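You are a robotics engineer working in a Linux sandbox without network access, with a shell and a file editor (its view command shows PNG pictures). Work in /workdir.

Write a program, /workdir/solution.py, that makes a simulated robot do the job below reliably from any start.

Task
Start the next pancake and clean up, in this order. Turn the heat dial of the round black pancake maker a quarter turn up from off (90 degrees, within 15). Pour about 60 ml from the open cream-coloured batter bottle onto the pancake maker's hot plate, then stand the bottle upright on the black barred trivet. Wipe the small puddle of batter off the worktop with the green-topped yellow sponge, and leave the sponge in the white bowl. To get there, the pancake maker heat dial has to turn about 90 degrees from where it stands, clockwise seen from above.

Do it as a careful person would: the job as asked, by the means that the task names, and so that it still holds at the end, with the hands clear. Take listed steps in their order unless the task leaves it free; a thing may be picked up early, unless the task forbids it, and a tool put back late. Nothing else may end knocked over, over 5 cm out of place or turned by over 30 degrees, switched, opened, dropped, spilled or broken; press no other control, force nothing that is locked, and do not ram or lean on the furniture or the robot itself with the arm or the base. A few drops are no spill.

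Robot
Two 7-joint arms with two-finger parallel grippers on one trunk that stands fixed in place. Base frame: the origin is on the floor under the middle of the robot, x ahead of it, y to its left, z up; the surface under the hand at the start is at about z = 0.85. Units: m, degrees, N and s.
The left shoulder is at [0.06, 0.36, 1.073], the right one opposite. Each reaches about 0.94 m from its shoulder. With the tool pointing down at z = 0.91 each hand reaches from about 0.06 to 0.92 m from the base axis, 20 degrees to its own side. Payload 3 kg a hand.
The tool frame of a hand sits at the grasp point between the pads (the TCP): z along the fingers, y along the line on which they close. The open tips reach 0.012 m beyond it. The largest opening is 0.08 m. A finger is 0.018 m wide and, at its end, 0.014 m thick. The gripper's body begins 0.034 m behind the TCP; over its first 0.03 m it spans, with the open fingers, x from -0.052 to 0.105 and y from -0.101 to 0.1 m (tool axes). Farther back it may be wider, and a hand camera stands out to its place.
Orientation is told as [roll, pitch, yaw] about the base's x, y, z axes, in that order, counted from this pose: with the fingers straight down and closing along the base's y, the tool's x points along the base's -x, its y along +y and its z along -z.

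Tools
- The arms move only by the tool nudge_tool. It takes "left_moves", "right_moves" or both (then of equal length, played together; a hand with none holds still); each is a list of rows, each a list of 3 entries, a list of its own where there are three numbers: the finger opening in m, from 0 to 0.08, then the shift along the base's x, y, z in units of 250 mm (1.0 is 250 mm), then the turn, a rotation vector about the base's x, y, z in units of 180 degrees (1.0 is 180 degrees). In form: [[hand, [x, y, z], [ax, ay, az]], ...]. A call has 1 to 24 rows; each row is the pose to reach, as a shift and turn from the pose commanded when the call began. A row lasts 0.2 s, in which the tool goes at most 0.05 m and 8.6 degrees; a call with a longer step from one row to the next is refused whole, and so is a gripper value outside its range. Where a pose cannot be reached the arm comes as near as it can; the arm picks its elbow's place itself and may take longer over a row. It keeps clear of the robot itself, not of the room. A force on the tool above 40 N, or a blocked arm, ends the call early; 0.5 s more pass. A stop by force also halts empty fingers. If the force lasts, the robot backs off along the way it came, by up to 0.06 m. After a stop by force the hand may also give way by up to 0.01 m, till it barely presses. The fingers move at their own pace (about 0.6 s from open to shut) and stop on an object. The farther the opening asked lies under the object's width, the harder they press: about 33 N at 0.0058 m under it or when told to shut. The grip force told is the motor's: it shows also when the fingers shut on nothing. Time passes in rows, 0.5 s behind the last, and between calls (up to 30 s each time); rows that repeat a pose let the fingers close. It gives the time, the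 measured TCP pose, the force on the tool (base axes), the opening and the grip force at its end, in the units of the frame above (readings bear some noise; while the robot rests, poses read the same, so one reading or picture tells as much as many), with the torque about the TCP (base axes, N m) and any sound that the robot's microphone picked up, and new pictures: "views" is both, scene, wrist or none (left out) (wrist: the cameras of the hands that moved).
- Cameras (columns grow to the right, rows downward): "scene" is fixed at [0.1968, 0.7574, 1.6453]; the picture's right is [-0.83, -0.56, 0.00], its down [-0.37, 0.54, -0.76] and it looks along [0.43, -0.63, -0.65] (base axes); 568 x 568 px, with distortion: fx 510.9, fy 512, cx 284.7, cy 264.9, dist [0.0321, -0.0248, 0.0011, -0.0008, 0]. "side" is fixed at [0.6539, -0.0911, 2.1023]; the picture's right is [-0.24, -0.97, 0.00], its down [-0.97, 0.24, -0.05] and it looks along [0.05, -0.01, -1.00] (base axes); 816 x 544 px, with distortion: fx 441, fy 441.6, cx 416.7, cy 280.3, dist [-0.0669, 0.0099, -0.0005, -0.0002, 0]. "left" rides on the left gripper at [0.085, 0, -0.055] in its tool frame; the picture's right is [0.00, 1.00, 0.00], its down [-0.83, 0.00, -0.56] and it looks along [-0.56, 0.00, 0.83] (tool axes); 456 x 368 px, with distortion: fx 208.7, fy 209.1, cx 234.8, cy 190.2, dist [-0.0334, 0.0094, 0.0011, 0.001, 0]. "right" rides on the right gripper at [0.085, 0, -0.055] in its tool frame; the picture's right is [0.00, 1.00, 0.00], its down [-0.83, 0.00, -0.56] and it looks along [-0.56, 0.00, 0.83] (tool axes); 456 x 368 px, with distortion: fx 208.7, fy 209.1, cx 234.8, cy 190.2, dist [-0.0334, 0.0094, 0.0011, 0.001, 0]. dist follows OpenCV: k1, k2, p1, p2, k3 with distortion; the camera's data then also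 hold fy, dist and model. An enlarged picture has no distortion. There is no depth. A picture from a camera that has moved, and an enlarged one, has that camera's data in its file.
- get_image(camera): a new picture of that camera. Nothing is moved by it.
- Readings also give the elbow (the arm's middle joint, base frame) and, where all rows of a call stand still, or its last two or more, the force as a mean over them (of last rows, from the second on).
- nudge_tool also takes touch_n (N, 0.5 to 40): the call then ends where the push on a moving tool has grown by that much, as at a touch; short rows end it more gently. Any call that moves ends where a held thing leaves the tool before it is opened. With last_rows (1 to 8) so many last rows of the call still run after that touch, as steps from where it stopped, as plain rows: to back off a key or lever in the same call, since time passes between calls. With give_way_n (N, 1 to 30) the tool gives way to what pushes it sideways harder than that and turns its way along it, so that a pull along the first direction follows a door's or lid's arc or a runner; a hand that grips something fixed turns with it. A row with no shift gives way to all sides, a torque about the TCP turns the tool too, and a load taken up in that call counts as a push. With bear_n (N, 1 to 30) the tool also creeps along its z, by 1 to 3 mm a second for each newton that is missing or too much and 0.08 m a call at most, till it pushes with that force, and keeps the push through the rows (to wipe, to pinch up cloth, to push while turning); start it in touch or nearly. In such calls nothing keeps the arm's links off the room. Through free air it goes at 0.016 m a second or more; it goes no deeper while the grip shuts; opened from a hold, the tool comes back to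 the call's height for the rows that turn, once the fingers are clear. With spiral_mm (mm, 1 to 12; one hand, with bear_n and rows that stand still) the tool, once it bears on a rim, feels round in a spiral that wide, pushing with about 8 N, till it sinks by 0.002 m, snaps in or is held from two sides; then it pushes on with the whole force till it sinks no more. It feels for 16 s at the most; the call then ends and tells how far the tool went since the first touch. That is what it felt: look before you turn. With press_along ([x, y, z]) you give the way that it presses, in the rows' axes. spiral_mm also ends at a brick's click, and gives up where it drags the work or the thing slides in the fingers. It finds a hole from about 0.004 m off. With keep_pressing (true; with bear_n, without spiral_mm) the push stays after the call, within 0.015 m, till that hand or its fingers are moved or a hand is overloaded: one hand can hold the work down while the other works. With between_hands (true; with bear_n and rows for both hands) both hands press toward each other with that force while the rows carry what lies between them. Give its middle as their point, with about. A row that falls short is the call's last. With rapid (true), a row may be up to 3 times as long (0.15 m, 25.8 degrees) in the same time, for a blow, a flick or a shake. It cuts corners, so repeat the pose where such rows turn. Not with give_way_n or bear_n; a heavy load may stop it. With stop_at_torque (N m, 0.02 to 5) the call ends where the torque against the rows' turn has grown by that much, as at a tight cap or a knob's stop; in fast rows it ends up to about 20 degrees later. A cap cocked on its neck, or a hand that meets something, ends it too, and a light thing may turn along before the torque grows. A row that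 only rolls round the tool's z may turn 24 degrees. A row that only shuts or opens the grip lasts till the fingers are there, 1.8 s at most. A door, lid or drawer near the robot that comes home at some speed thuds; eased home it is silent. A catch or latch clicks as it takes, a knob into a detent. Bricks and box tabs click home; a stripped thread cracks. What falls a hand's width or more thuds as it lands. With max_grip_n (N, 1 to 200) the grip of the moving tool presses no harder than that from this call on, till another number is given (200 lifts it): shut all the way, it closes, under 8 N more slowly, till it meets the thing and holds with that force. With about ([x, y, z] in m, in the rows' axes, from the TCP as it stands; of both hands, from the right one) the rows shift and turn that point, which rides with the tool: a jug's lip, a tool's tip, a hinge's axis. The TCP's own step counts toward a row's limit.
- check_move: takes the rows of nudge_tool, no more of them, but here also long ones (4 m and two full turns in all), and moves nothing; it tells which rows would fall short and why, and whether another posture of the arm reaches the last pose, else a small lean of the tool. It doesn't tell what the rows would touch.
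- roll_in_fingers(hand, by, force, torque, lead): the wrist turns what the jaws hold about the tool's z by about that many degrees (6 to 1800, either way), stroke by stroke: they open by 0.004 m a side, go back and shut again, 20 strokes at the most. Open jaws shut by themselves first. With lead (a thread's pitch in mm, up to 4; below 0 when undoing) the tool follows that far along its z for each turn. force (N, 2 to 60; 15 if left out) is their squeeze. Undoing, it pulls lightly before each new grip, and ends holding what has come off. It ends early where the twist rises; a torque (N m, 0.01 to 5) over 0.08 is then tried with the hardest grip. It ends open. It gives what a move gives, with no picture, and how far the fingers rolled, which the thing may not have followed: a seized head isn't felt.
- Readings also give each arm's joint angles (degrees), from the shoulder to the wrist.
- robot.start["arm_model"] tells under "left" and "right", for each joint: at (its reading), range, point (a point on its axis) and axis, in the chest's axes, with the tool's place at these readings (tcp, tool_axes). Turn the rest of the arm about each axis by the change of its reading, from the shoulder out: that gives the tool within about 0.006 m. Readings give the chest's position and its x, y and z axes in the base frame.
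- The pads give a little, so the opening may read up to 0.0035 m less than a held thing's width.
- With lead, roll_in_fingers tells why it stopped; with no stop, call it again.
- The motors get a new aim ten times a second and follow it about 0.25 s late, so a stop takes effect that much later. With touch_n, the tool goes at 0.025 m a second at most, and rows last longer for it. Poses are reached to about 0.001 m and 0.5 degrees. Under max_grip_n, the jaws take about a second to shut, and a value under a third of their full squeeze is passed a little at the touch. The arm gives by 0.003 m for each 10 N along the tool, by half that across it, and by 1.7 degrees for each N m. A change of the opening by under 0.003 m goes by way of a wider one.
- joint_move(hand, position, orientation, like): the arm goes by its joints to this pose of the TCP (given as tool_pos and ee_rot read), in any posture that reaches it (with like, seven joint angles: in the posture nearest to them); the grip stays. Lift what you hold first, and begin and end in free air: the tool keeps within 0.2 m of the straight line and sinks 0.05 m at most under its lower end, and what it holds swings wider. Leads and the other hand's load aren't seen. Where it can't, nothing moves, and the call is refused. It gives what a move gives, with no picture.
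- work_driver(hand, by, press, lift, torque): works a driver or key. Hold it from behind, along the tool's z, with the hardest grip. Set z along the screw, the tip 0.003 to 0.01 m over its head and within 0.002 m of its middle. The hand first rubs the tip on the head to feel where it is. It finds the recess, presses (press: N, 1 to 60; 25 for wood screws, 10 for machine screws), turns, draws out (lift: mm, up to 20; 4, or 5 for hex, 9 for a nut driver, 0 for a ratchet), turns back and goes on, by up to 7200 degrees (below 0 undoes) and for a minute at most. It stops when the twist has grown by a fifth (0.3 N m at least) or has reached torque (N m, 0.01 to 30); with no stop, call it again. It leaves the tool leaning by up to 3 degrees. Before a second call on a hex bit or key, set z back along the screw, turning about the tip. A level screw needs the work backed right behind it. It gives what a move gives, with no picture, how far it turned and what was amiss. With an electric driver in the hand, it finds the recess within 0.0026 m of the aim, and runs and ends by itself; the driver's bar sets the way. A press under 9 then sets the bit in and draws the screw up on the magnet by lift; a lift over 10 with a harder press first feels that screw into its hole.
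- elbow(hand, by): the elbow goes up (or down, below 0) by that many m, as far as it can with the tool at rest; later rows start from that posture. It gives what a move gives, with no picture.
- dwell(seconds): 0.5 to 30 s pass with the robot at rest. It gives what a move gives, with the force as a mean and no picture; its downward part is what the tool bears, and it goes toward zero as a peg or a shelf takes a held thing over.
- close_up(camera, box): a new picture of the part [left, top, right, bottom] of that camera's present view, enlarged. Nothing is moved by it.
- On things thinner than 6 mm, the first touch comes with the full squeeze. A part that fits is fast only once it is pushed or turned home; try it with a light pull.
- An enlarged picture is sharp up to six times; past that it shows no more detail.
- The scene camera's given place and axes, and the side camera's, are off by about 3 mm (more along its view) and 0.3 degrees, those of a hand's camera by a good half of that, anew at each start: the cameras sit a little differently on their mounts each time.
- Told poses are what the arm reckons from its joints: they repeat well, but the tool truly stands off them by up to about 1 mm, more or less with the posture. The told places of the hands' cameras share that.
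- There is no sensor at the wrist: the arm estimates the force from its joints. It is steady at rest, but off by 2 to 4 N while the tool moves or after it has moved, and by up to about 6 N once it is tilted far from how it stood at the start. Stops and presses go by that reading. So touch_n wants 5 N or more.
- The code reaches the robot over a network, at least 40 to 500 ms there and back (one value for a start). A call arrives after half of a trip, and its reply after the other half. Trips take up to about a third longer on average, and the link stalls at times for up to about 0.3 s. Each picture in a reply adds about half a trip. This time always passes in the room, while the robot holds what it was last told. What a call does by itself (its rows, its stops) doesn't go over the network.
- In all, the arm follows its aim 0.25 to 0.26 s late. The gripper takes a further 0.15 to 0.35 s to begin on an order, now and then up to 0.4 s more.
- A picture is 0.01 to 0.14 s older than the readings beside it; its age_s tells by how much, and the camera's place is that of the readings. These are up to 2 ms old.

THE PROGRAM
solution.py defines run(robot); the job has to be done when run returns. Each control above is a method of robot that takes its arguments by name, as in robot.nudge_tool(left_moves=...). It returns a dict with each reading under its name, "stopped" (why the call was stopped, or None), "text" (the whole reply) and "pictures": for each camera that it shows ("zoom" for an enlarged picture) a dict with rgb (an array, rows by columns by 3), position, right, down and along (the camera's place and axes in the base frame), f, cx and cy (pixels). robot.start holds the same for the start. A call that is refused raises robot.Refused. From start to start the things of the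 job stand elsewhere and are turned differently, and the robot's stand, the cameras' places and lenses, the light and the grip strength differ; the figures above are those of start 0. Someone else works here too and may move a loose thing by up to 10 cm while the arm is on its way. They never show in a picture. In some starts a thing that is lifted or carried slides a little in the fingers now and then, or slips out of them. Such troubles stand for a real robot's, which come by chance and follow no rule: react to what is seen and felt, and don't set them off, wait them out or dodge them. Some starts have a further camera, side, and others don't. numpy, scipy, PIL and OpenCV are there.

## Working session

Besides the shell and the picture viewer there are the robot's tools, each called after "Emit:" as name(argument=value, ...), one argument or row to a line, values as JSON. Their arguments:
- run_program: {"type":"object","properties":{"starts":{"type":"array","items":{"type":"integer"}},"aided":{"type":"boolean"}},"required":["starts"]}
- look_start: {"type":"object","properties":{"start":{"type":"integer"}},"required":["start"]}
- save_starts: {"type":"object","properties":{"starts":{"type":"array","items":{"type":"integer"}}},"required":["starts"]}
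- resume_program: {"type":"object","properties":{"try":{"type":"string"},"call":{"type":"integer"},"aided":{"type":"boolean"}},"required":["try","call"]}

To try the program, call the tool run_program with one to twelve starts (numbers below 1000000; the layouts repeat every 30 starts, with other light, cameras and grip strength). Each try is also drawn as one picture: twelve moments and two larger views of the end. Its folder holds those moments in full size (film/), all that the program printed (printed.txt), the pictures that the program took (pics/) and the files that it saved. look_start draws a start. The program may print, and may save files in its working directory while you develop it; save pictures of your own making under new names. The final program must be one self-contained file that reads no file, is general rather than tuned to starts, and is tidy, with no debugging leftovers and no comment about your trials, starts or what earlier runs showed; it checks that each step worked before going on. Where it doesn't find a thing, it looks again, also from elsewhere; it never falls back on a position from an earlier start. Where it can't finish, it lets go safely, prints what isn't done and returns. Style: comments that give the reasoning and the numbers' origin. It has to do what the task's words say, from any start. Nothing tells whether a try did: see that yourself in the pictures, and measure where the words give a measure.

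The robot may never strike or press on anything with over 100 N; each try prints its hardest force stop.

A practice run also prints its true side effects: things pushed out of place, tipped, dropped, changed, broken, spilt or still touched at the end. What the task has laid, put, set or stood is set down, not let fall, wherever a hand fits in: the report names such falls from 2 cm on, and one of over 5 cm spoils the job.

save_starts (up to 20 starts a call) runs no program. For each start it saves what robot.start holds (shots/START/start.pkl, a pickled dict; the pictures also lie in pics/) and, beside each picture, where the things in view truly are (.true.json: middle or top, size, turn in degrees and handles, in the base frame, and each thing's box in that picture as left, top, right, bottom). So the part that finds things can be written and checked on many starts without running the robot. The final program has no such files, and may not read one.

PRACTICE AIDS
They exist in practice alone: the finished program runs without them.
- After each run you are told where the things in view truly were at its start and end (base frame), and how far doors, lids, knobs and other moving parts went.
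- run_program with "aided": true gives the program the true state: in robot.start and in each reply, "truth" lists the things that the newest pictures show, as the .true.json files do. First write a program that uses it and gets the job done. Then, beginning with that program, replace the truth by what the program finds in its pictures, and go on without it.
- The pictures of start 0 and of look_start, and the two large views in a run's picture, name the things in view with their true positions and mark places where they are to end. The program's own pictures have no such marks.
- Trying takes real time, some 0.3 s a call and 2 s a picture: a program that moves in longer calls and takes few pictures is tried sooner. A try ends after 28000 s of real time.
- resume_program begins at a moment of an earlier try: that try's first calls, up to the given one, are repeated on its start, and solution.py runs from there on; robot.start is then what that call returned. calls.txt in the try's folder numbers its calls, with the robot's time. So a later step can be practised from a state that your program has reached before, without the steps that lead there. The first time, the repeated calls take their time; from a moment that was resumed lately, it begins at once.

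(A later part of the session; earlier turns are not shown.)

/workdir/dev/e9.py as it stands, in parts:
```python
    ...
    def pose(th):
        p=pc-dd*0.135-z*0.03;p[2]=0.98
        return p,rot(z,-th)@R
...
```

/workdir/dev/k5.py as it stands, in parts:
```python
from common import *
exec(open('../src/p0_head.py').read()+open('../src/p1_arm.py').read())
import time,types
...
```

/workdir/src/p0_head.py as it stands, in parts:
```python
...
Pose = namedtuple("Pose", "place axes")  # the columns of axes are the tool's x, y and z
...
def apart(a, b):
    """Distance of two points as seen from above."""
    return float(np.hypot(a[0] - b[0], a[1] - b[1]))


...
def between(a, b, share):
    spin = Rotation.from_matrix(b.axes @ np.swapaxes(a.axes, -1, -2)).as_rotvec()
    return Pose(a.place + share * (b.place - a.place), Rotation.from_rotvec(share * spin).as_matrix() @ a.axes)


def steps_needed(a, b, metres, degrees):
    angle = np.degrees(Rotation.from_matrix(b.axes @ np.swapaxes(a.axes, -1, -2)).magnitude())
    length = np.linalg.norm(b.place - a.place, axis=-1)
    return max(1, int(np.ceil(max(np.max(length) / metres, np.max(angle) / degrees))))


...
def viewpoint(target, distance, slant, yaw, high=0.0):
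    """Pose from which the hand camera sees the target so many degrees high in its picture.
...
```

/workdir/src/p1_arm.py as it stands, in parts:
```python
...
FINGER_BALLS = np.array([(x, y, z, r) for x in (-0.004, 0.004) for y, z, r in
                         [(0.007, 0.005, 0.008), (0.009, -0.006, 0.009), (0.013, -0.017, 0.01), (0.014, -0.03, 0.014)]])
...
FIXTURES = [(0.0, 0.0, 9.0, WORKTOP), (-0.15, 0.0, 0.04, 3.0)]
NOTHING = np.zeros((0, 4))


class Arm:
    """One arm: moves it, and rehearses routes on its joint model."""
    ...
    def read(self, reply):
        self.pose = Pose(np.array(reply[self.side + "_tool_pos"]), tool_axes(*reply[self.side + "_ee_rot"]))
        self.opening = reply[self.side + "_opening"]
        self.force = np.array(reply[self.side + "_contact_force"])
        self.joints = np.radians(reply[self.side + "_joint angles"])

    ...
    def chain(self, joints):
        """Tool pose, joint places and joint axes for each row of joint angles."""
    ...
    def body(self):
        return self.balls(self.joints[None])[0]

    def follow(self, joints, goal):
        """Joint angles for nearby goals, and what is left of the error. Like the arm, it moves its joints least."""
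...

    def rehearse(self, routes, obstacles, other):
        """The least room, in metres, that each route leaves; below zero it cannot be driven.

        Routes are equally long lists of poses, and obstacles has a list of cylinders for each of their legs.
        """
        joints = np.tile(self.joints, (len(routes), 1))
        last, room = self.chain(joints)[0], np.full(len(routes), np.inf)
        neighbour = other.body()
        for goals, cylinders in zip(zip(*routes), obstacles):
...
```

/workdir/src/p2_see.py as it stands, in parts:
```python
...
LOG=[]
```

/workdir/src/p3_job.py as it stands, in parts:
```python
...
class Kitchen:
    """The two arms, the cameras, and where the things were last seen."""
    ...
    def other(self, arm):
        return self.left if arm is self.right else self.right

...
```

```bash
cd /workdir && head -c 29000 src/p3_job.py
```

```text
# ---------------------------------------------------------------- finding things and getting about

THINGS = (*DISCS, "bottle", "sponge")
CLEAR_HEIGHT = 1.2  # from here on a hand, however it is turned, passes over the bottle
ENOUGH_ROOM = 0.012  # twice the error of the arm's model
PARKING = {"left": np.array([0.45, 0.6, 1.25]), "right": np.array([0.6, -0.38, 1.25])}
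# Views of these places from half a metre cover the work area between them.
STATIONS = {"left": [(0.68, 0.33), (0.55, 0.1), (0.55, 0.5), (0.55, -0.3)],
            "right": [(0.54, -0.05), (0.66, -0.36), (0.85, -0.3), (0.48, -0.5), (0.45, -0.2), (0.7, 0.05)]}


def bottle_balls(foot, axis=UP):
    """Balls that cover the bottle, body and neck."""
    sizes = [(height, BOTTLE_RADIUS + 0.002) for height in np.linspace(0.02, 0.16, 7)] + [(0.2, 0.024)]
    return np.array([(*(foot + height * axis), radius) for height, radius in sizes])


def hidden_share(eye, points, balls):
    """The share of the points that lie behind one of the balls."""
    sights, offsets = points - eye, balls[:, None, :3] - eye
    along = np.clip(np.sum(offsets * sights, -1) / np.sum(sights * sights, -1), 0, 1)
    return np.mean(np.any(np.linalg.norm(offsets - along[..., None] * sights, axis=-1) < balls[:, 3:], 0))


class Kitchen:
    """The two arms, the cameras, and where the things were last seen."""

    def __init__(self, robot):
        self.robot = robot
        self.left, self.right = Arm(robot, "left"), Arm(robot, "right")
        self.places, self.casts = {}, {}
        self.floors = {"bottle": WORKTOP, "sponge": WORKTOP}  # the heights that they rest on
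        self.held = None  # the name of what the right hand holds
        for camera in ("scene", "left", "right"):
            self.spot_all(self.view(camera, robot.start["pictures"][camera]))

    def other(self, arm):
        return self.left if arm is self.right else self.right

    def standing_bottle(self):
        return bottle_balls(self.places["bottle"]) if "bottle" in self.places and self.held != "bottle" else NOTHING

    def obstacles(self, but=None):
        """Cylinders round the things that stand on the worktop."""
        cylinders = []
        for name, place in self.places.items():
            x, y = place[:2]
            if name in (but, self.held):
                continue
            if name == "bottle":  # it would tip and spill, so it gets 15 mm more
                cylinders += [(x, y, 0.057, place[2] + 0.195), (x, y, 0.035, place[2] + BOTTLE_HEIGHT + 0.015)]
            elif name == "sponge":
                cylinders += [(x, y, 0.054, self.floors[name] + SPONGE_THICKNESS)]
            elif name == "bowl":  # posts along the rim, as the hand has to reach in
                cylinders += [(*post[:2], 0.003, BOWL_TOP) for post in place + 0.073 * heading(np.arange(0, 360, 18))]
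            else:
                cylinders += [(x, y, DISCS[name].radius + 0.005, DISCS[name].height + 0.004)]
        return cylinders

    def view(self, camera, picture, hide=NOTHING):
        view = View(picture, np.vstack([self.left.body(), self.right.body(), hide]), self.casts.get(camera))
        self.casts[camera] = view.cast
        return view

    def look(self, camera, hide=NOTHING):
        return self.view(camera, self.robot.get_image(camera=camera)["pictures"][camera], hide)

    def look_closely(self, camera, point, radius):
        """An enlarged view of what is within the radius of a point."""
        view = self.look(camera)
        size = np.array(view.tones.shape[1::-1])
        half = size / size.min() * radius * view.focal[0] / np.linalg.norm(point - view.eye)
        if np.any(2 * half >= size):
            return view
        middle = np.clip(view.pixels(point), half, size - half)
        box = np.hstack([middle - half, middle + half]).astype(int).tolist()
        return self.view(camera, self.robot.close_up(camera=camera, box=box)["pictures"]["zoom"])

    def spot(self, name, view, reach=None):
        """Whether the view shows the thing, anywhere or within reach of its last place. Notes the new place."""
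        area = WORK_AREA if reach is None else (self.places[name], reach)
        if name in DISCS:
            place = find_disc(view, area, DISCS[name])
        else:
            place = (find_bottle if name == "bottle" else find_sponge)(view, area, self.floors[name])
        if place is None or (reach is not None and apart(place, self.places[name]) > 0.9 * reach):
            return False
        self.places[name] = place
        return True

    def spot_all(self, view):
        return [name for name in THINGS if name != self.held and self.spot(name, view)]

    def travel(self, arm, endings, costs=0.0, target=None):
        """Go to the first pose of the best of the endings, and tell which that is.

        An ending lists the poses that are to follow, in which the target is no obstacle. Of those with
        enough room the cheapest wins. Low, direct ways come first; the others go by a pose that points
        down, which settles the way round that the wrist turns.
        """
        def route(ending, height, yaw):
            start, end = (raised(pose, max(height, min(arm.aim.place[2], ending[0].place[2])))
                          for pose in (arm.aim, ending[0]))
            half = between(start, end, 0.5)
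            return [start, half if yaw is None else Pose(half.place, tool_axes(0, 0, yaw)), end] + ending

        obstacles = [self.obstacles()] * 4 + [self.obstacles(but=target)] * (len(endings[0]) - 1)
        best_merit, choice = -np.inf, None
        for yaw, height in product((None, 110, 40, -40), (0, 1.06, CLEAR_HEIGHT)):
            routes = [route(ending, height, yaw) for ending in endings]
            room = arm.rehearse(routes, obstacles, self.other(arm))
            merit = np.where(room > 0, np.minimum(room, ENOUGH_ROOM) - costs + np.min(costs), -np.inf)
            if merit.max() > best_merit + 0.002:
                best_merit, choice = merit.max(), (merit.argmax(), routes[merit.argmax()])
                self.dbg = (yaw, height, int(merit.argmax()), round(room[merit.argmax()], 3), int((room > 0).sum()), len(room))
            if best_merit > ENOUGH_ROOM - 0.003:
                break
        if choice is None:
            raise Setback(f"the {arm.side} arm has no clear way")
        arm.move(*choice[1][:4], **(dict(pace=0.025, swing=5) if len(arm.load) else {}))
        return choice[0]

    def park(self, arm):
        self.travel(arm, [[Pose(PARKING[arm.side], tool_axes(0, 0, 0))]])

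    def watch(self, arm, target, distance):
        """Bring the arm's camera to where it sees the most round the target, from as near overhead as it can."""
        high = 26 if len(arm.load) else 10  # what the hand holds fills the lower part of the picture
        ways = list(product((5, 20, 35, 50), range(-150, 121, 30)))
        poses = [viewpoint(target, distance, slant, yaw, high) for slant, yaw in ways]
        rim = target + 0.09 * heading(np.arange(0, 360, 15))
        balls = np.vstack([self.other(arm).body(), self.standing_bottle()])
        hidden = np.array([hidden_share(pose.place + pose.axes @ CAMERA_PLACE, rim, balls) for pose in poses])
        self.travel(arm, [[pose] for pose in poses], 0.02 * hidden + np.abs(ways) @ [6e-5, 1e-5])

    def find(self, name, arm, distance):
        """Look for a thing where it was last seen, then from the arm's stations. Gives the view that shows it."""
        last = [(self.places[name], distance)] if name in self.places else []
        for target, distance in last + [(station, 0.5) for station in STATIONS[arm.side]]:
            try:
                self.watch(arm, at_height(target, WORKTOP), distance)
            except Setback:
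                self.check_hold()
                continue
            view = self.look(arm.side)
            if name in self.spot_all(view) or (last and self.spot(name, view, NEARBY)):
                return view
        raise Setback(f"the {name} is not to be seen")

    def holding(self):
        """Whether the right hand's opening is that of what it took."""
        return self.held is not None and self.right.opening > {"bottle": 0.069, "sponge": 0.004}[self.held]

    def check_hold(self):
        if self.held and not self.holding():
            raise Setback(f"the {self.held} has slipped out of the hand")


# ---------------------------------------------------------------- the job

TRIES = 5
# The bottle is 4 mm wider than the hand opens, so the finger tips pinch it this far short of its axis,
# near the height of its centre of mass when tipped. They are told this opening, which gives the full squeeze.
PINCH_DEPTH, PINCH_HEIGHT, PINCH = 0.018, 0.095, 0.064
# The batter starts to run a little short of level. At this tilt it runs at 3.2 ml a row,
# and tipping in and out adds as much as 5.6 rows.
DOSE, POUR_TILT, FLOW, TIPPING_ROWS = 60, 91.5, 3.2, 5.6
POOL_DEPTH = 0.0036  # batter spreads on the hot plate till it is this deep
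SPONGE_GRIP = 0.024  # height of the grip over the sponge's underside: the tips stay 12 mm off the worktop
SPONGE_IN_BOWL = 0.875  # the sponge is longer than the bowl's bottom and comes to rest at this height
SPONGE_BALLS = np.array([(x, y, 0.008, 0.022) for x in (-0.032, 0, 0.032) for y in (-0.017, 0, 0.017)])


def pinch_pose(foot, way):
    """The hand, level and pointing that way, with the bottle between its tips."""
    return Pose(foot + PINCH_HEIGHT * UP - PINCH_DEPTH * heading(way), pointing(heading(way), UP))


def tipped(pose, degrees):
    return turned(pose, pose.place, pose.axes[:, 2], -degrees)


class Job(Kitchen):
    """The steps of the job. Each can be begun again after a setback."""

    def __init__(self, robot):
        super().__init__(robot)
        self.taken_at = None  # the right hand's pose when it took what it holds
        self.doses = 0
        self.puddle = None

    def take_stock(self):
        """Learn what stands where before any hand goes low."""
        self.park(self.left)
        for station in STATIONS["right"][:2]:
            self.watch(self.right, at_height(station, WORKTOP), 0.5)
            self.spot_all(self.look("right"))
        for name in ("bottle", "trivet", "sponge", "bowl"):
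            if name not in self.places:
                self.find(name, self.right, 0.5)
        self.park(self.right)

    # ---- the dial

    def turn_dial(self):
        arm = self.left
        view = self.find("pancake maker", arm, 0.5)
        facing = find_panel(view, self.places["pancake maker"])
        if facing is None:
            raise Setback("the control panel is not to be seen")
        guess = at_height(self.places["pancake maker"] + DIAL_FROM_MIDDLE * heading(facing), DIAL_HEIGHT)
        off, _, into = panel_axes(facing)

        def read(roll):
            self.travel(arm, [[turned(viewpoint(guess, 0.17, DIAL_LEAN, facing + 180), guess, into, roll)]])
            reading = read_dial(self.look_closely("left", guess, 0.055), guess, facing)
            if reading is None:
                raise Setback("the dial is not where the pancake maker was")
            return reading

        first, angle = read(0)
        if abs(angle - 90) > 8:
            # The camera's error turns with it, so the true middle is the point that it turns about.
            second, _ = read(-90)
            if apart(first, second) > 0.012:
                raise Setback("the pancake maker has moved")
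            pivot = (first + second + turn(into, -90) @ (second - first)) / 2
            # The tips take the upper 6 mm of the knob's bar.
            at_off = Pose(pivot - (KNOB_HEIGHT + 0.0055) * into, pointing(into, -off))
            start, end = (turned(at_off, pivot, into, a) for a in (angle, 90))
            self.travel(arm, [[backed(start, 0.07), start, end]], target="pancake maker")
            arm.move(backed(start, 0.04), grip=0.03)
            arm.move(start, pace=0.005, touch_n=12)
            arm.set_grip(SHUT, max_grip_n=15)
            if not 0.003 < arm.opening < 0.012:  # the bar is 8 mm wide
                raise Setback("the fingers have not got the dial's bar")
            arm.move(end)
            arm.set_grip(0.03)
            arm.move(backed(end, 0.07), pace=0.02)
            arm.grip = OPEN
            _, angle = read(0)
        if abs(angle - 90) > 8:
            raise Setback(f"the dial stands at {angle:.0f} degrees")
        print(f"The heat dial stands at {angle:.0f} degrees.")

    # ---- the bottle

    def pouring_pose(self, way):
        """The upright bottle, placed so that when tipped to the left its stream meets the hot plate's middle.

        The hand is then on edge and reaches 0.1 m down, which sets the height.
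        """
        foot = at_height(self.places["pancake maker"] - 0.135 * heading(way + 90), HOT_PLATE_TOP + 0.034)
        return pinch_pose(foot, way)

    def take_bottle(self):
        arm = self.right
        self.park(self.left)
        self.find("bottle", arm, 0.5)
        foot, ready = self.places["bottle"], self.pouring_pose(0)
        ways, endings = list(product(range(-80, 21, 10), (-15, 15))), []
        for way, swing in ways:
            grip = pinch_pose(foot, way)
            endings.append([shifted(backed(grip, 0.1), 0.21 * UP), backed(grip, 0.1), grip,
                            backed(pinch_pose(foot, way + swing), 0.02), raised(grip, ready.place[2]), ready,
                            tipped(ready, POUR_TILT)])
        way, swing = ways[self.travel(arm, endings, [3e-5 * abs(w + s / 2 + 40) for w, s in ways], "bottle")]

        # Come down behind it and close in, looking at each stage whether it is still there.
        for back, up in ((0.1, 0.21), (0.1, 0.1), (0.1, 0.0), (0.045, 0.0)):
            arm.move(shifted(backed(pinch_pose(foot, way), back), up * UP), pace=0.025)
            seen = fit_bottle(self.look("right"), foot, 0.03, 0.55)
            if seen is None or apart(seen, foot) > NEARBY:
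                raise Setback("the bottle is no longer where it was")
            foot = seen

        # The wall has flats, 30 degrees apart. Where the tips meet steep ones they slide and close by a
        # millimetre or more; half a flat farther round they meet shallow ones. A slight push seats the bottle.
        for way in (way, way + swing) * 2:
            grip = pinch_pose(foot, way)
            arm.move(backed(grip, 0.02), pace=0.015, swing=4)
            arm.move(backed(grip, -0.006), pace=0.004)
            wide = arm.opening
            arm.set_grip(PINCH, max_grip_n=200)
            closed_by = wide - arm.opening
            foot = self.places["bottle"] = foot + (0.006 + 1.3 * closed_by) * heading(way)
            if closed_by < 0.0009:
                self.held, self.taken_at = "bottle", arm.aim
                arm.load = bottle_balls(np.array([-PINCH_HEIGHT, 0, PINCH_DEPTH]), np.array([1, 0, 0]))
                arm.move(shifted(arm.aim, 0.01 * UP), pace=0.004)
                self.check_hold()
                arm.move(raised(arm.aim, ready.place[2]), pace=0.015)
                return
            arm.set_grip(OPEN)
            arm.move(backed(arm.aim, 0.015))
        raise Setback("the fingers get no firm hold of the bottle")

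    def tip(self, upright, tilt, rows):
        """Pour for so many rows. All the flow falls within one call, so delays between calls add nothing."""
        def play(tilts):
            return self.right.play([tipped(upright, t) for t in tilts])

        through = play([*np.linspace(5, tilt - 11.5, 16), tilt - 8.5, tilt - 6.5])
        if through:
            self.doses += 1
            through = play(tilt - np.array([4.5, 2.5, 1] + [0] * rows + [3.5, 9.5]))
        self.right.move(upright, swing=6)
        if not through:
            raise Setback(f"the pour was cut short: {self.right.hindrance}")

    def poured(self):
        """Millilitres of batter on the hot plate, by the area that it has spread to."""
        self.robot.dwell(seconds=3)
        pool = find_batter(self.look("left"), (self.places["pancake maker"], 0.11), HOT_PLATE_TOP + POOL_DEPTH)
        return len(pool) * 0.002 ** 2 * POOL_DEPTH * 1e6

    def pour(self):
        if self.held != "bottle":
            self.take_bottle()
        self.find("pancake maker", self.left, 0.5)
        ways = np.array([0, -10, 10, -20, 20])
        endings = [[pose, tipped(pose, POUR_TILT + 5)] for pose in map(self.pouring_pose, ways)]
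        upright = endings[self.travel(self.right, endings, 5e-5 * abs(ways))][0]
        self.check_hold()
        if not self.spot("pancake maker", self.look("left"), NEARBY):
            raise Setback("the pancake maker is no longer where it was")

        rows, tilt = round(DOSE / FLOW - TIPPING_ROWS), POUR_TILT
        amount = self.poured() if self.doses else 0.0
        while amount < DOSE / 4:  # an emptier bottle has to be tipped farther
            if self.doses > 3:
                raise Setback("no batter shows on the hot plate")
            tilt = POUR_TILT + 3 * self.doses
            self.tip(upright, tilt, rows)
            amount = self.poured()
        print(f"About {amount:.0f} ml of batter are on the hot plate.")
        if amount < 0.75 * DOSE:
            # More batter thickens the pancake without widening it, so the rest is timed by the flow just seen.
            # One more degree makes up for the lower level.
            more = (DOSE / amount - 1) * (rows + TIPPING_ROWS) - TIPPING_ROWS
            self.tip(upright, tilt + 1, int(np.clip(more, 0, 19)))
            print(f"Topped up to about {DOSE} ml.")

    def set_down(self, pose, onto):
        """Lower what the hand holds till it is borne, near the given pose, and let go."""
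        arm = self.right
        if arm.go(shifted(pose, -0.008 * UP), pace=0.002, touch_n=7):
            raise Setback(f"nothing bears the {self.held}")
        self.floors[self.held] = onto
        self.let_go(OPEN)

    def let_go(self, opening):
        self.right.set_grip(opening, max_grip_n=200)
        self.held, self.right.load = None, NOTHING

    def stand_bottle(self):
        arm = self.right
        if self.held != "bottle":
            self.find("bottle", arm, 0.5)
            if self.bottle_on_trivet():
                return
            self.take_bottle()
        self.park(self.left)
        ways, endings = np.arange(-120, 1, 10), []
        for way in ways:
            down = pinch_pose(self.places["trivet"], way)
            away = backed(down, 0.06)
            endings.append([shifted(down, 0.045 * UP), down, away, raised(away, CLEAR_HEIGHT)])
        way = ways[self.travel(arm, endings, 3e-5 * abs(ways + 70), "trivet")]
        self.check_hold()

        # The bottle hides the trivet from the hand that holds it, so another camera has to look.
        aim = self.places["trivet"]
        if not self.spot("trivet", self.look_closely("scene", aim, 0.22), NEARBY):
            self.find("trivet", self.left, 0.55)
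            self.park(self.left)
            if apart(aim, self.places["trivet"]) > NEARBY:
                raise Setback("the trivet has moved")
        self.set_down(pinch_pose(aim, way), TRIVET_TOP)
        self.places["bottle"] = aim
        arm.move(backed(arm.aim, 0.06), pace=0.01)
        arm.move(raised(arm.aim, CLEAR_HEIGHT))
        self.find("bottle", arm, 0.5)
        if not self.bottle_on_trivet():
            raise Setback("the bottle does not stand wholly on the trivet")
        print("The bottle stands on the trivet.")

    def bottle_on_trivet(self):
        return apart(self.places["bottle"], self.places["trivet"]) < DISCS["trivet"].radius - BOTTLE_RADIUS - 0.01

    # ---- the sponge

    def take_sponge(self):
        arm = self.right
        self.find("sponge", arm, 0.45)
        along = (self.places["sponge"][2] + 90) % 180 - 90

        def grip(end, lean):
            yaw = along + (self.places["sponge"][2] - along + 90) % 180 - 90
            place = at_height(self.places["sponge"], self.floors["sponge"] + SPONGE_GRIP)
            return Pose(place, tool_axes(0, lean, yaw + end))

        ways = list(product((0, 180), (0, -10, 10, -20, 20)))
        endings = [[shifted(grip(*way), 0.12 * UP), grip(*way)] for way in ways]
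        way = ways[self.travel(arm, endings, np.abs(ways) @ [5e-6, 3e-4], "sponge")]
        for up in (0.12, 0.04):
            arm.move(shifted(grip(*way), up * UP), pace=0.025)
            if not self.spot("sponge", self.look("right", self.standing_bottle()), NEARBY):
                raise Setback("the sponge is no longer where it was")
        arm.move(shifted(grip(*way), 0.03 * UP))
        if not arm.go(grip(*way), pace=0.005, touch_n=10):  # it may lie on something
            arm.move(shifted(arm.aim, 0.004 * UP))
        arm.set_grip(SHUT, max_grip_n=12)  # squashes it to about half its width
        self.held, self.taken_at, arm.load = "sponge", arm.aim, SPONGE_BALLS
        arm.move(shifted(arm.aim, 0.06 * UP), pace=0.015)
        self.check_hold()

    def sponge_axes(self, yaw):
        """Tool axes that keep the sponge as level as it lay, with its length along yaw."""
        return turn(UP, yaw + 90 - bearing(self.taken_at.axes[:, 1])) @ self.taken_at.axes

    def batter_on_worktop(self, target, distance, area):
        self.watch(self.right, at_height(target, WORKTOP), distance)
        self.check_hold()
        view = self.look("right", self.standing_bottle())
        self.spot("dinner plate", view)
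        # The pancakes have the batter's colour too.
        besides = [(self.places[name], DISCS[name].radius + 0.015) for name in DISCS if name in self.places]
        return find_batter(view, area, WORKTOP, besides)

    def find_puddle(self):
        for station in STATIONS["right"]:
            patch = self.batter_on_worktop(station, 0.45, WORK_AREA)
            if len(patch) > 150:  # 6 square centimetres: more than drops
                return patch.mean(0)
        raise Setback("the puddle is not to be seen")

    def stroke_over(self, patch):
        """Wipe across the patch and back, the sponge's long side ahead, in two lanes that overlap."""
        arm, middle = self.right, patch.mean(0)
        ways, endings = list(range(-150, 181, 30)), []
        for yaw in ways:
            endings.append([])
            for ahead, lane in ((heading(yaw + 90), 0.008), (heading(yaw - 90), -0.008)):
                extent = (patch - middle) @ ahead
                start, end = (Pose(middle + lane * heading(yaw) + d * ahead + SPONGE_GRIP * UP, self.sponge_axes(yaw))
                              for d in (extent.min() - SPONGE_WIDTH / 2, extent.max() + 0.015))
                endings[-1] += [shifted(start, 0.06 * UP), start, end]
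        strokes = endings[self.travel(arm, endings, 1e-5 * np.abs(ways))]
        for above, start, end in (strokes[:3], strokes[3:]):
            arm.move(shifted(start, 0.02 * UP), shifted(start, 0.004 * UP), pace=0.015)
            for poses in ([start] * 4, [between(start, end, share) for share in np.linspace(0, 1, 14)]):
                # The hand finds its own height by bearing down, so the rows keep to the one that it has.
                arm.play([Pose(at_height(p.place, arm.aim.place[2]), p.axes) for p in poses], bear_n=7)
                arm.aim = arm.pose
                self.check_hold()
            arm.move(shifted(arm.aim, 0.025 * UP), pace=0.015)
            arm.aim = arm.pose
        arm.move(shifted(arm.aim, 0.04 * UP))

    def wipe(self):
        if self.puddle is None:
            self.puddle = self.find_puddle()
        if self.held != "sponge":
            self.take_sponge()
        for _ in range(TRIES):
            patch = self.batter_on_worktop(self.puddle, 0.33, (self.puddle, 0.1))
            if len(patch) == 0:
                print("The puddle is wiped up.")
                return
            self.stroke_over(patch)
        raise Setback("batter stays on the worktop")

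    def leave_sponge(self):
        arm = self.right
        if self.held != "sponge":
            self.find("sponge", arm, 0.4)
            if self.sponge_in_bowl():
                return
            self.floors["sponge"] = WORKTOP
            self.take_sponge()
        self.find("bowl", arm, 0.38)

        # A far bowl is only reached with the hand leaning; the sponge's lower end then meets it sooner.
        def release(lean, yaw):
            place = at_height(self.places["bowl"], SPONGE_IN_BOWL + SPONGE_GRIP + 0.002 + 0.0005 * lean)
            return Pose(place, turn(heading(yaw - 90), lean) @ self.sponge_axes(yaw))

        ways = list(product((0, 10, 20, 30, 40), range(-60, 61, 20)))
        endings = [[shifted(release(*way), 0.11 * UP), release(*way)] for way in ways]
        way = ways[self.travel(arm, endings, np.abs(ways) @ [1e-4, 1e-5])]
        self.check_hold()
        if not self.spot("bowl", self.look("right"), NEARBY):
            raise Setback("the bowl is no longer where it was")
        arm.move(shifted(release(*way), 0.05 * UP), pace=0.025)
        arm.go(release(*way), pace=0.005, touch_n=7)
        self.let_go(SPONGE_WIDTH + 0.012)
        self.floors["sponge"], self.places["sponge"] = SPONGE_IN_BOWL, at_height(self.places["bowl"], way[1])
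        arm.move(shifted(release(*way), 0.11 * UP), pace=0.015)
        arm.grip = OPEN
        self.find("sponge", arm, 0.4)
        if not self.sponge_in_bowl():
            raise Setback("the sponge is not in the bowl")
        print("The sponge lies in the bowl.")

    def sponge_in_bowl(self):
        return apart(self.places["sponge"], self.places["bowl"]) < 0.04

    # ---- setbacks

    def draw_back(self):
        """After a setback, open the empty hands and lift both clear."""
        if not self.holding():
            self.let_go(OPEN)
        self.left.set_grip(max(self.left.grip, 0.03))
        for arm in (self.left, self.right):
            if len(arm.load):
                arm.go(raised(arm.aim, self.taken_at.place[2] + 0.07), pace=0.015)
            elif arm.aim.place[2] < CLEAR_HEIGHT:
                arm.go(backed(arm.aim, 0.025), pace=0.01)
                arm.go(raised(arm.aim, CLEAR_HEIGHT), pace=0.025)
                arm.grip = OPEN

    def put_back(self):
        """Return what the hand holds to where it was taken from."""
        self.travel(self.right, [[shifted(self.taken_at, 0.06 * UP)]])
        self.right.go(self.taken_at, pace=0.003, touch_n=7)
        self.let_go(OPEN)
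        self.draw_back()

    def attempt(self, step):
        for _ in range(TRIES):
            try:
                step()
                return True
            except (Setback, self.robot.Refused) as setback:
                print(f"Setback: {setback}.")
                self.draw_back()
        return False


def run(robot):
    job = Job(robot)
    steps = [(job.take_stock, "finding the things"), (job.turn_dial, "turning the heat dial"),
             (job.pour, "pouring the batter"), (job.stand_bottle, "standing the bottle on the trivet"),
             (job.wipe, "wiping up the puddle"), (job.leave_sponge, "leaving the sponge in the bowl")]
    while steps and job.attempt(steps[0][0]):
        steps.pop(0)
    if job.held:
        job.attempt(job.put_back)
    print("Not done: " + ", ".join(name for _, name in steps) + "." if steps else "The job is done.")
```

```bash
cd /workdir && tail -c +29001 src/p3_job.py; echo ------; cat dev/mock.py
```

```text
------
"""Routes only: the job on a stand-in robot with true places."""
import sys,time,types
sys.path.insert(0,'/workdir/dev')
from common import load
for f in ('p0_head','p1_arm','p2_see','p3_job'): exec(open(f'/workdir/src/{f}.py').read())
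class Robot:
    class Refused(Exception): pass
    def __init__(s,d):
        s.start=d;s.t=0;s.a={k:Arm(s,k) for k in('left','right')};s.r=dict(d)
    def dwell(s,seconds): s.t+=seconds
    def nudge_tool(s,**k):
        sd='left' if 'left_moves' in k else 'right';a=s.a[sd];base=a.aim;short=False
        for g,sh,rv in k[sd+'_moves']:
            p=Pose(base.place+.25*np.array(sh),Rotation.from_rotvec(np.pi*np.array(rv)).as_matrix()@base.axes)
            assert steps_needed(a.aim,p,.05,8.6)==1
            a.aim=p;q,e=a.follow(a.joints[None],Pose(p.place[None],p.axes[None]));a.joints=q[0];short|=e[0]>.004;s.t+=.2
        s.t+=.8
        o={0.064:.0795,0:.008 if sd=='left' else .035}.get(g,g)
        s.r.update({sd+'_tool_pos':p.place,sd+'_ee_rot':Rotation.from_matrix(p.axes@np.diag([-1.,1,-1])).as_euler('xyz',degrees=True),sd+'_opening':o,sd+'_joint angles':np.degrees(a.joints),'stopped':'touch' if k.get('touch_n')==7 and g==.064 and p.place[2]<.96 else None,'text':'out of reach' if short else ''})
        return s.r
def go(seed,jit=0):
    d,T=load(seed%30);c=lambda n:np.array(T[n]['centre']);rng=np.random.default_rng(seed)
    sc=np.array(T['sponge']['corners']);mk=at_height(c('pancake maker')+.023*heading(-17),.912)
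    P={'pancake maker':mk,'trivet':at_height(c('trivet'),.868),'bowl':at_height(c('cereal bowl'),.918),'dinner plate':c('pancake maker')+[.096,-.395,0],'bottle':at_height(c('batter bottle'),.85),'sponge':at_height(c('sponge'),bearing(sc[1]-sc[0]))}
    pud=c('pancake maker')+[-.14,-.405,0];out=[]
    RR={'pancake maker':.17,'trivet':.09,'bowl':.075,'dinner plate':.128,'bottle':.042,'sponge':.054}
    while jit:
        n=['bottle','trivet','bowl','sponge'][rng.integers(4)];dl=rng.uniform(.06,.1)*heading(rng.uniform(0,360));q=P[n]+dl
        if all(apart(q,P[m])>RR[n]+RR[m]+.01 for m in P if m!=n) and q[0]-RR[n]*.7>c('pancake maker')[0]-.30: P[n]=q;out.append(f'moved {n} {dl[:2].round(2)} to {q[:2].round(2)}');break
    R=Robot(d)
    class J(Job):
        n=0
        def view(s,*a): return None
        look=look_closely=view
        def spot(s,name,v,reach=None): s.places.setdefault(name,P[name]);return True
        def poured(s): return 60
        def batter_on_worktop(s,t,dist,area):
            s.watch(s.right,at_height(t,.85),dist);s.n+=1
            return at_height(pud,.85)+.038*heading(np.arange(0,360,2.)) if s.n<3 else []
        def travel(s,arm,*a,**k):
            f=sys._getframe(1);nm=f.f_code.co_name;nm+=':'+str(f.f_back.f_locals.get('name',''))[:4] if nm=='watch' else '';t=time.time()
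            try: r=Job.travel(s,arm,*a,**k)
            except Setback as e: out.append(f'!!{nm} {e}');raise
            if V or s.dbg[3]<.009 or time.time()-t>8: out.append(f'{nm}/{arm.side[0]} {s.dbg} {time.time()-t:.0f}s'.replace('np.float64','')+(f' q{np.degrees(arm.joints).round()} {arm.aim.place.round(2)}\n' if V else ''))
            return r
    g=globals();ang=iter([0,0,90]+[90]*9)
    g['find_panel']=lambda *a:163.;g['fit_bottle']=lambda v,f,*a:f;g['read_dial']=lambda v,p,f:(p,next(ang));g['print']=lambda x:out.append(x) if x.startswith(('Set','Not')) else None
    t=time.time();job=J(R)
    for st in (job.take_stock,job.turn_dial,job.pour,job.stand_bottle,job.wipe,job.leave_sponge):
        try: st()
        except Setback as e: out.append(f'FAIL {st.__name__} {e}');break
    return f'{seed} sim {R.t:.0f}s cpu {time.time()-t:.0f}s '+' | '.join(out)
if __name__=='__main__':
    import warnings;warnings.simplefilter('ignore')
    V=int(sys.argv[2]);from multiprocessing import Pool
    with Pool(2) as p:
        for r in p.starmap(go,[(s,int(sys.argv[3])) for s in eval(sys.argv[1])],1): sys.stdout.write(r+'\n')
```

```bash
cd /workdir && python3 - <<'E'
s=open('src/p1_arm.py').read()
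i=s.index('    def rehearse(')
s=s[:i]+'''    def margins(self, joints, cylinders, neighbour):
        """For each row of joint angles, the metres left to each obstacle, to the other arm and to the joints' ends."""
        balls = self.balls(joints)[:, :, None]
        x, y, radius, top = np.array(FIXTURES + cylinders).T
        beside = np.hypot(balls[..., 0] - x, balls[..., 1] - y) - radius
        gaps = np.hypot(np.maximum(beside, 0), np.maximum(balls[..., 2] - top, 0)) - balls[..., 3]
        gaps[:, -2 * len(FINGER_BALLS) - len(self.load):, 0] = np.inf  # fingers and load may near the worktop
        to_other = np.linalg.norm(balls[..., :3] - neighbour[:, :3], axis=-1) - balls[..., 3] - neighbour[:, 3]
        slack = np.degrees(np.hstack([joints - self.limits[:, 0], self.limits[:, 1] - joints]))
        # The robot keeps its arms some 3 cm apart. A degree left to a joint's end counts as 2 mm, and one left
        # to the stretched elbow as 0.5 mm: near that posture the arm no longer follows its model.
        return np.hstack([gaps.min(1), to_other.min(1) - 0.03, 0.002 * slack,
                          0.0005 * (np.degrees(joints[:, [3]]) - ELBOW_STRETCHED)])

    def rehearse(self, routes, obstacles, other):
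        """The least room, in metres, that each route leaves; below zero it cannot be driven.

        Routes are equally long lists of poses, and obstacles has a list of cylinders for each of their legs.
        """
        joints = np.tile(self.joints, (len(routes), 1))
        last, room = self.chain(joints)[0], np.full(len(routes), np.inf)
        neighbour = other.body()
        for goals, cylinders in zip(zip(*routes), obstacles):
            goal = Pose(np.array([p.place for p in goals]), np.array([p.axes for p in goals]))
            present = self.margins(self.joints[None], cylinders, neighbour)
            n = steps_needed(last, goal, 0.025, 6)
            for i in range(n):
                before = joints
                joints, error = self.follow(joints, between(last, goal, (i + 1) / n))
                margins = self.margins(joints, cylinders, neighbour)
                margins[margins > present - 0.003] = np.inf  # a tight place may always be left
                whirl = np.degrees(np.abs(joints - before).max(1))  # over 24 degrees a step at a singular posture
                room = np.minimum.reduce([room, margins.min(1), 0.002 * (24 - whirl),
                                          np.where(error > 0.002, -error, np.inf)])
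            last = goal
        return room
'''
s=s.replace('''NOTHING = np.zeros((0, 4))
''','''NOTHING = np.zeros((0, 4))
ELBOW_STRETCHED = 27.0  # the reading of joint 4 at which the wrist is farthest from the shoulder
''')
open('src/p1_arm.py','w').write(s)
s=open('src/p3_job.py').read()
s=s.replace('''        ways = list(product((5, 20, 35, 50), range(-150, 121, 30)))
        poses = [viewpoint(target, distance, slant, yaw, high) for slant, yaw in ways]
''','''        ways = list(product((0, 0.06), (5, 20, 35, 50), range(-150, 121, 30)))
        poses = [viewpoint(target, distance - nearer, slant, yaw, high) for nearer, slant, yaw in ways]
''').replace("np.abs(ways) @ [6e-5, 1e-5])","np.abs(ways) @ [0.03, 6e-5, 1e-5])")
open('src/p3_job.py','w').write(s)
E
time OMP_NUM_THREADS=1 OPENBLAS_NUM_THREADS=1 python3 dev/mock.py "range(30)" 0 0
```

```text
0 sim 179s cpu 15s leave_sponge/r (None, 0, 17, (0.006), 14, 35) 4s
1 sim 184s cpu 10s 
2 sim 175s cpu 9s 
3 sim 174s cpu 15s leave_sponge/r (None, 0, 17, (0.006), 17, 35) 4s
4 sim 176s cpu 14s leave_sponge/r (None, 0, 10, (0.007), 24, 35) 4s
5 sim 181s cpu 13s leave_sponge/r (None, 0, 15, (0.006), 18, 35) 4s
6 sim 181s cpu 10s 
7 sim 178s cpu 12s leave_sponge/r (None, 0, 15, (0.006), 19, 35) 4s
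8 sim 175s cpu 16s stroke_over/r (None, 0, 6, (0.007), 1, 12) 3s
9 sim 179s cpu 12s leave_sponge/r (None, 0, 17, (0.006), 16, 35) 4s
10 sim 177s cpu 9s 
11 sim 175s cpu 13s leave_sponge/r (None, 0, 22, (0.003), 8, 35) 4s
12 sim 176s cpu 15s 
13 sim 174s cpu 10s 
14 sim 176s cpu 10s 
15 sim 175s cpu 11s 
16 sim 178s cpu 12s 
17 sim 172s cpu 13s 
18 sim 177s cpu 14s 
19 sim 176s cpu 17s stroke_over/r (None, 0, 6, (0.007), 1, 12) 4s
20 sim 184s cpu 15s 
21 sim 182s cpu 13s 
22 sim 183s cpu 18s leave_sponge/r (None, 0, 15, (0.006), 22, 35) 4s
23 sim 177s cpu 14s 
24 sim 182s cpu 16s leave_sponge/r (None, 0, 22, (0.003), 10, 35) 6s
25 sim 177s cpu 10s 
26 sim 177s cpu 11s 
27 sim 179s cpu 10s 
28 sim 183s cpu 9s 
29 sim 173s cpu 11s 
real	3m10.350s
user	5m12.843s
sys	0m27.408s
```

```bash
cd /workdir && cat > build.sh <<'E'
#!/bin/sh
cd /workdir
{ cat src/p0_head.py src/p1_arm.py; echo; echo; cat src/p2_see.py; echo; cat src/p3_job.py; [ -n "$1" ] && cat "$1"; } > solution.py
python3 -c "import ast;ast.parse(open('/workdir/solution.py').read())"
E
chmod +x build.sh
cat > dev/trace.py <<'E'


import sys as _sys
np.set_printoptions(precision=4, suppress=True, linewidth=200)
def _wrap():
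    tr, sp, pl = Kitchen.travel, Kitchen.spot, Arm.play
    def travel(s, arm, *a, **k):
        nm = _sys._getframe(1).f_code.co_name
        r = tr(s, arm, *a, **k)
        print(f"  travel {nm}/{arm.side[0]} {[float(x) if x is not None else x for x in s.dbg]} q{np.degrees(arm.joints).round()} {arm.pose.place}")
        return r
    def spot(s, name, view, reach=None):
        del LOG[:]
        r = sp(s, name, view, reach)
        if r or reach: print(f"    spot {name} {reach} {r} {s.places.get(name)} {np.round(np.hstack(LOG),3) if LOG else ''}")
        return r
    def read(s, reply, _r=Arm.read):
        _r(s, reply)
        if 'pictures' in reply and reply.get('t', 0) > 0:
            extra = [l for l in reply['text'].splitlines() if any(w in l for w in ('heard', 'leant', 'reach', 'left the'))]
            print(f"      t{reply['t']:.1f} {s.side[0]} {s.pose.place} F{s.force.round(1)} o{s.opening:.4f} {reply['stopped'] or ''} {extra or ''}")
    Kitchen.travel, Kitchen.spot, Arm.read = travel, spot, read
    for nm in ('read_dial', 'find_panel', 'fit_bottle'):
        def mk(f, nm):
            def g(*a):
                n = len(LOG); r = f(*a)
                if nm != 'fit_bottle' or a[2] > 0.01: print(f"    {nm} {r} {np.round(np.hstack(LOG[n:]),3)}")
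                return r
            return g
        globals()[nm] = mk(globals()[nm], nm)
    fb = find_batter
    def g(*a):
        r = fb(*a); print(f"    batter {len(r)*0.04:.1f} cm2 {r.mean(0) if len(r) else ''}"); return r
    globals()['find_batter'] = g
_wrap()
E
./build.sh dev/trace.py && grep -n "LOG=\[\]" solution.py
```

```text
485:LOG=[]
```

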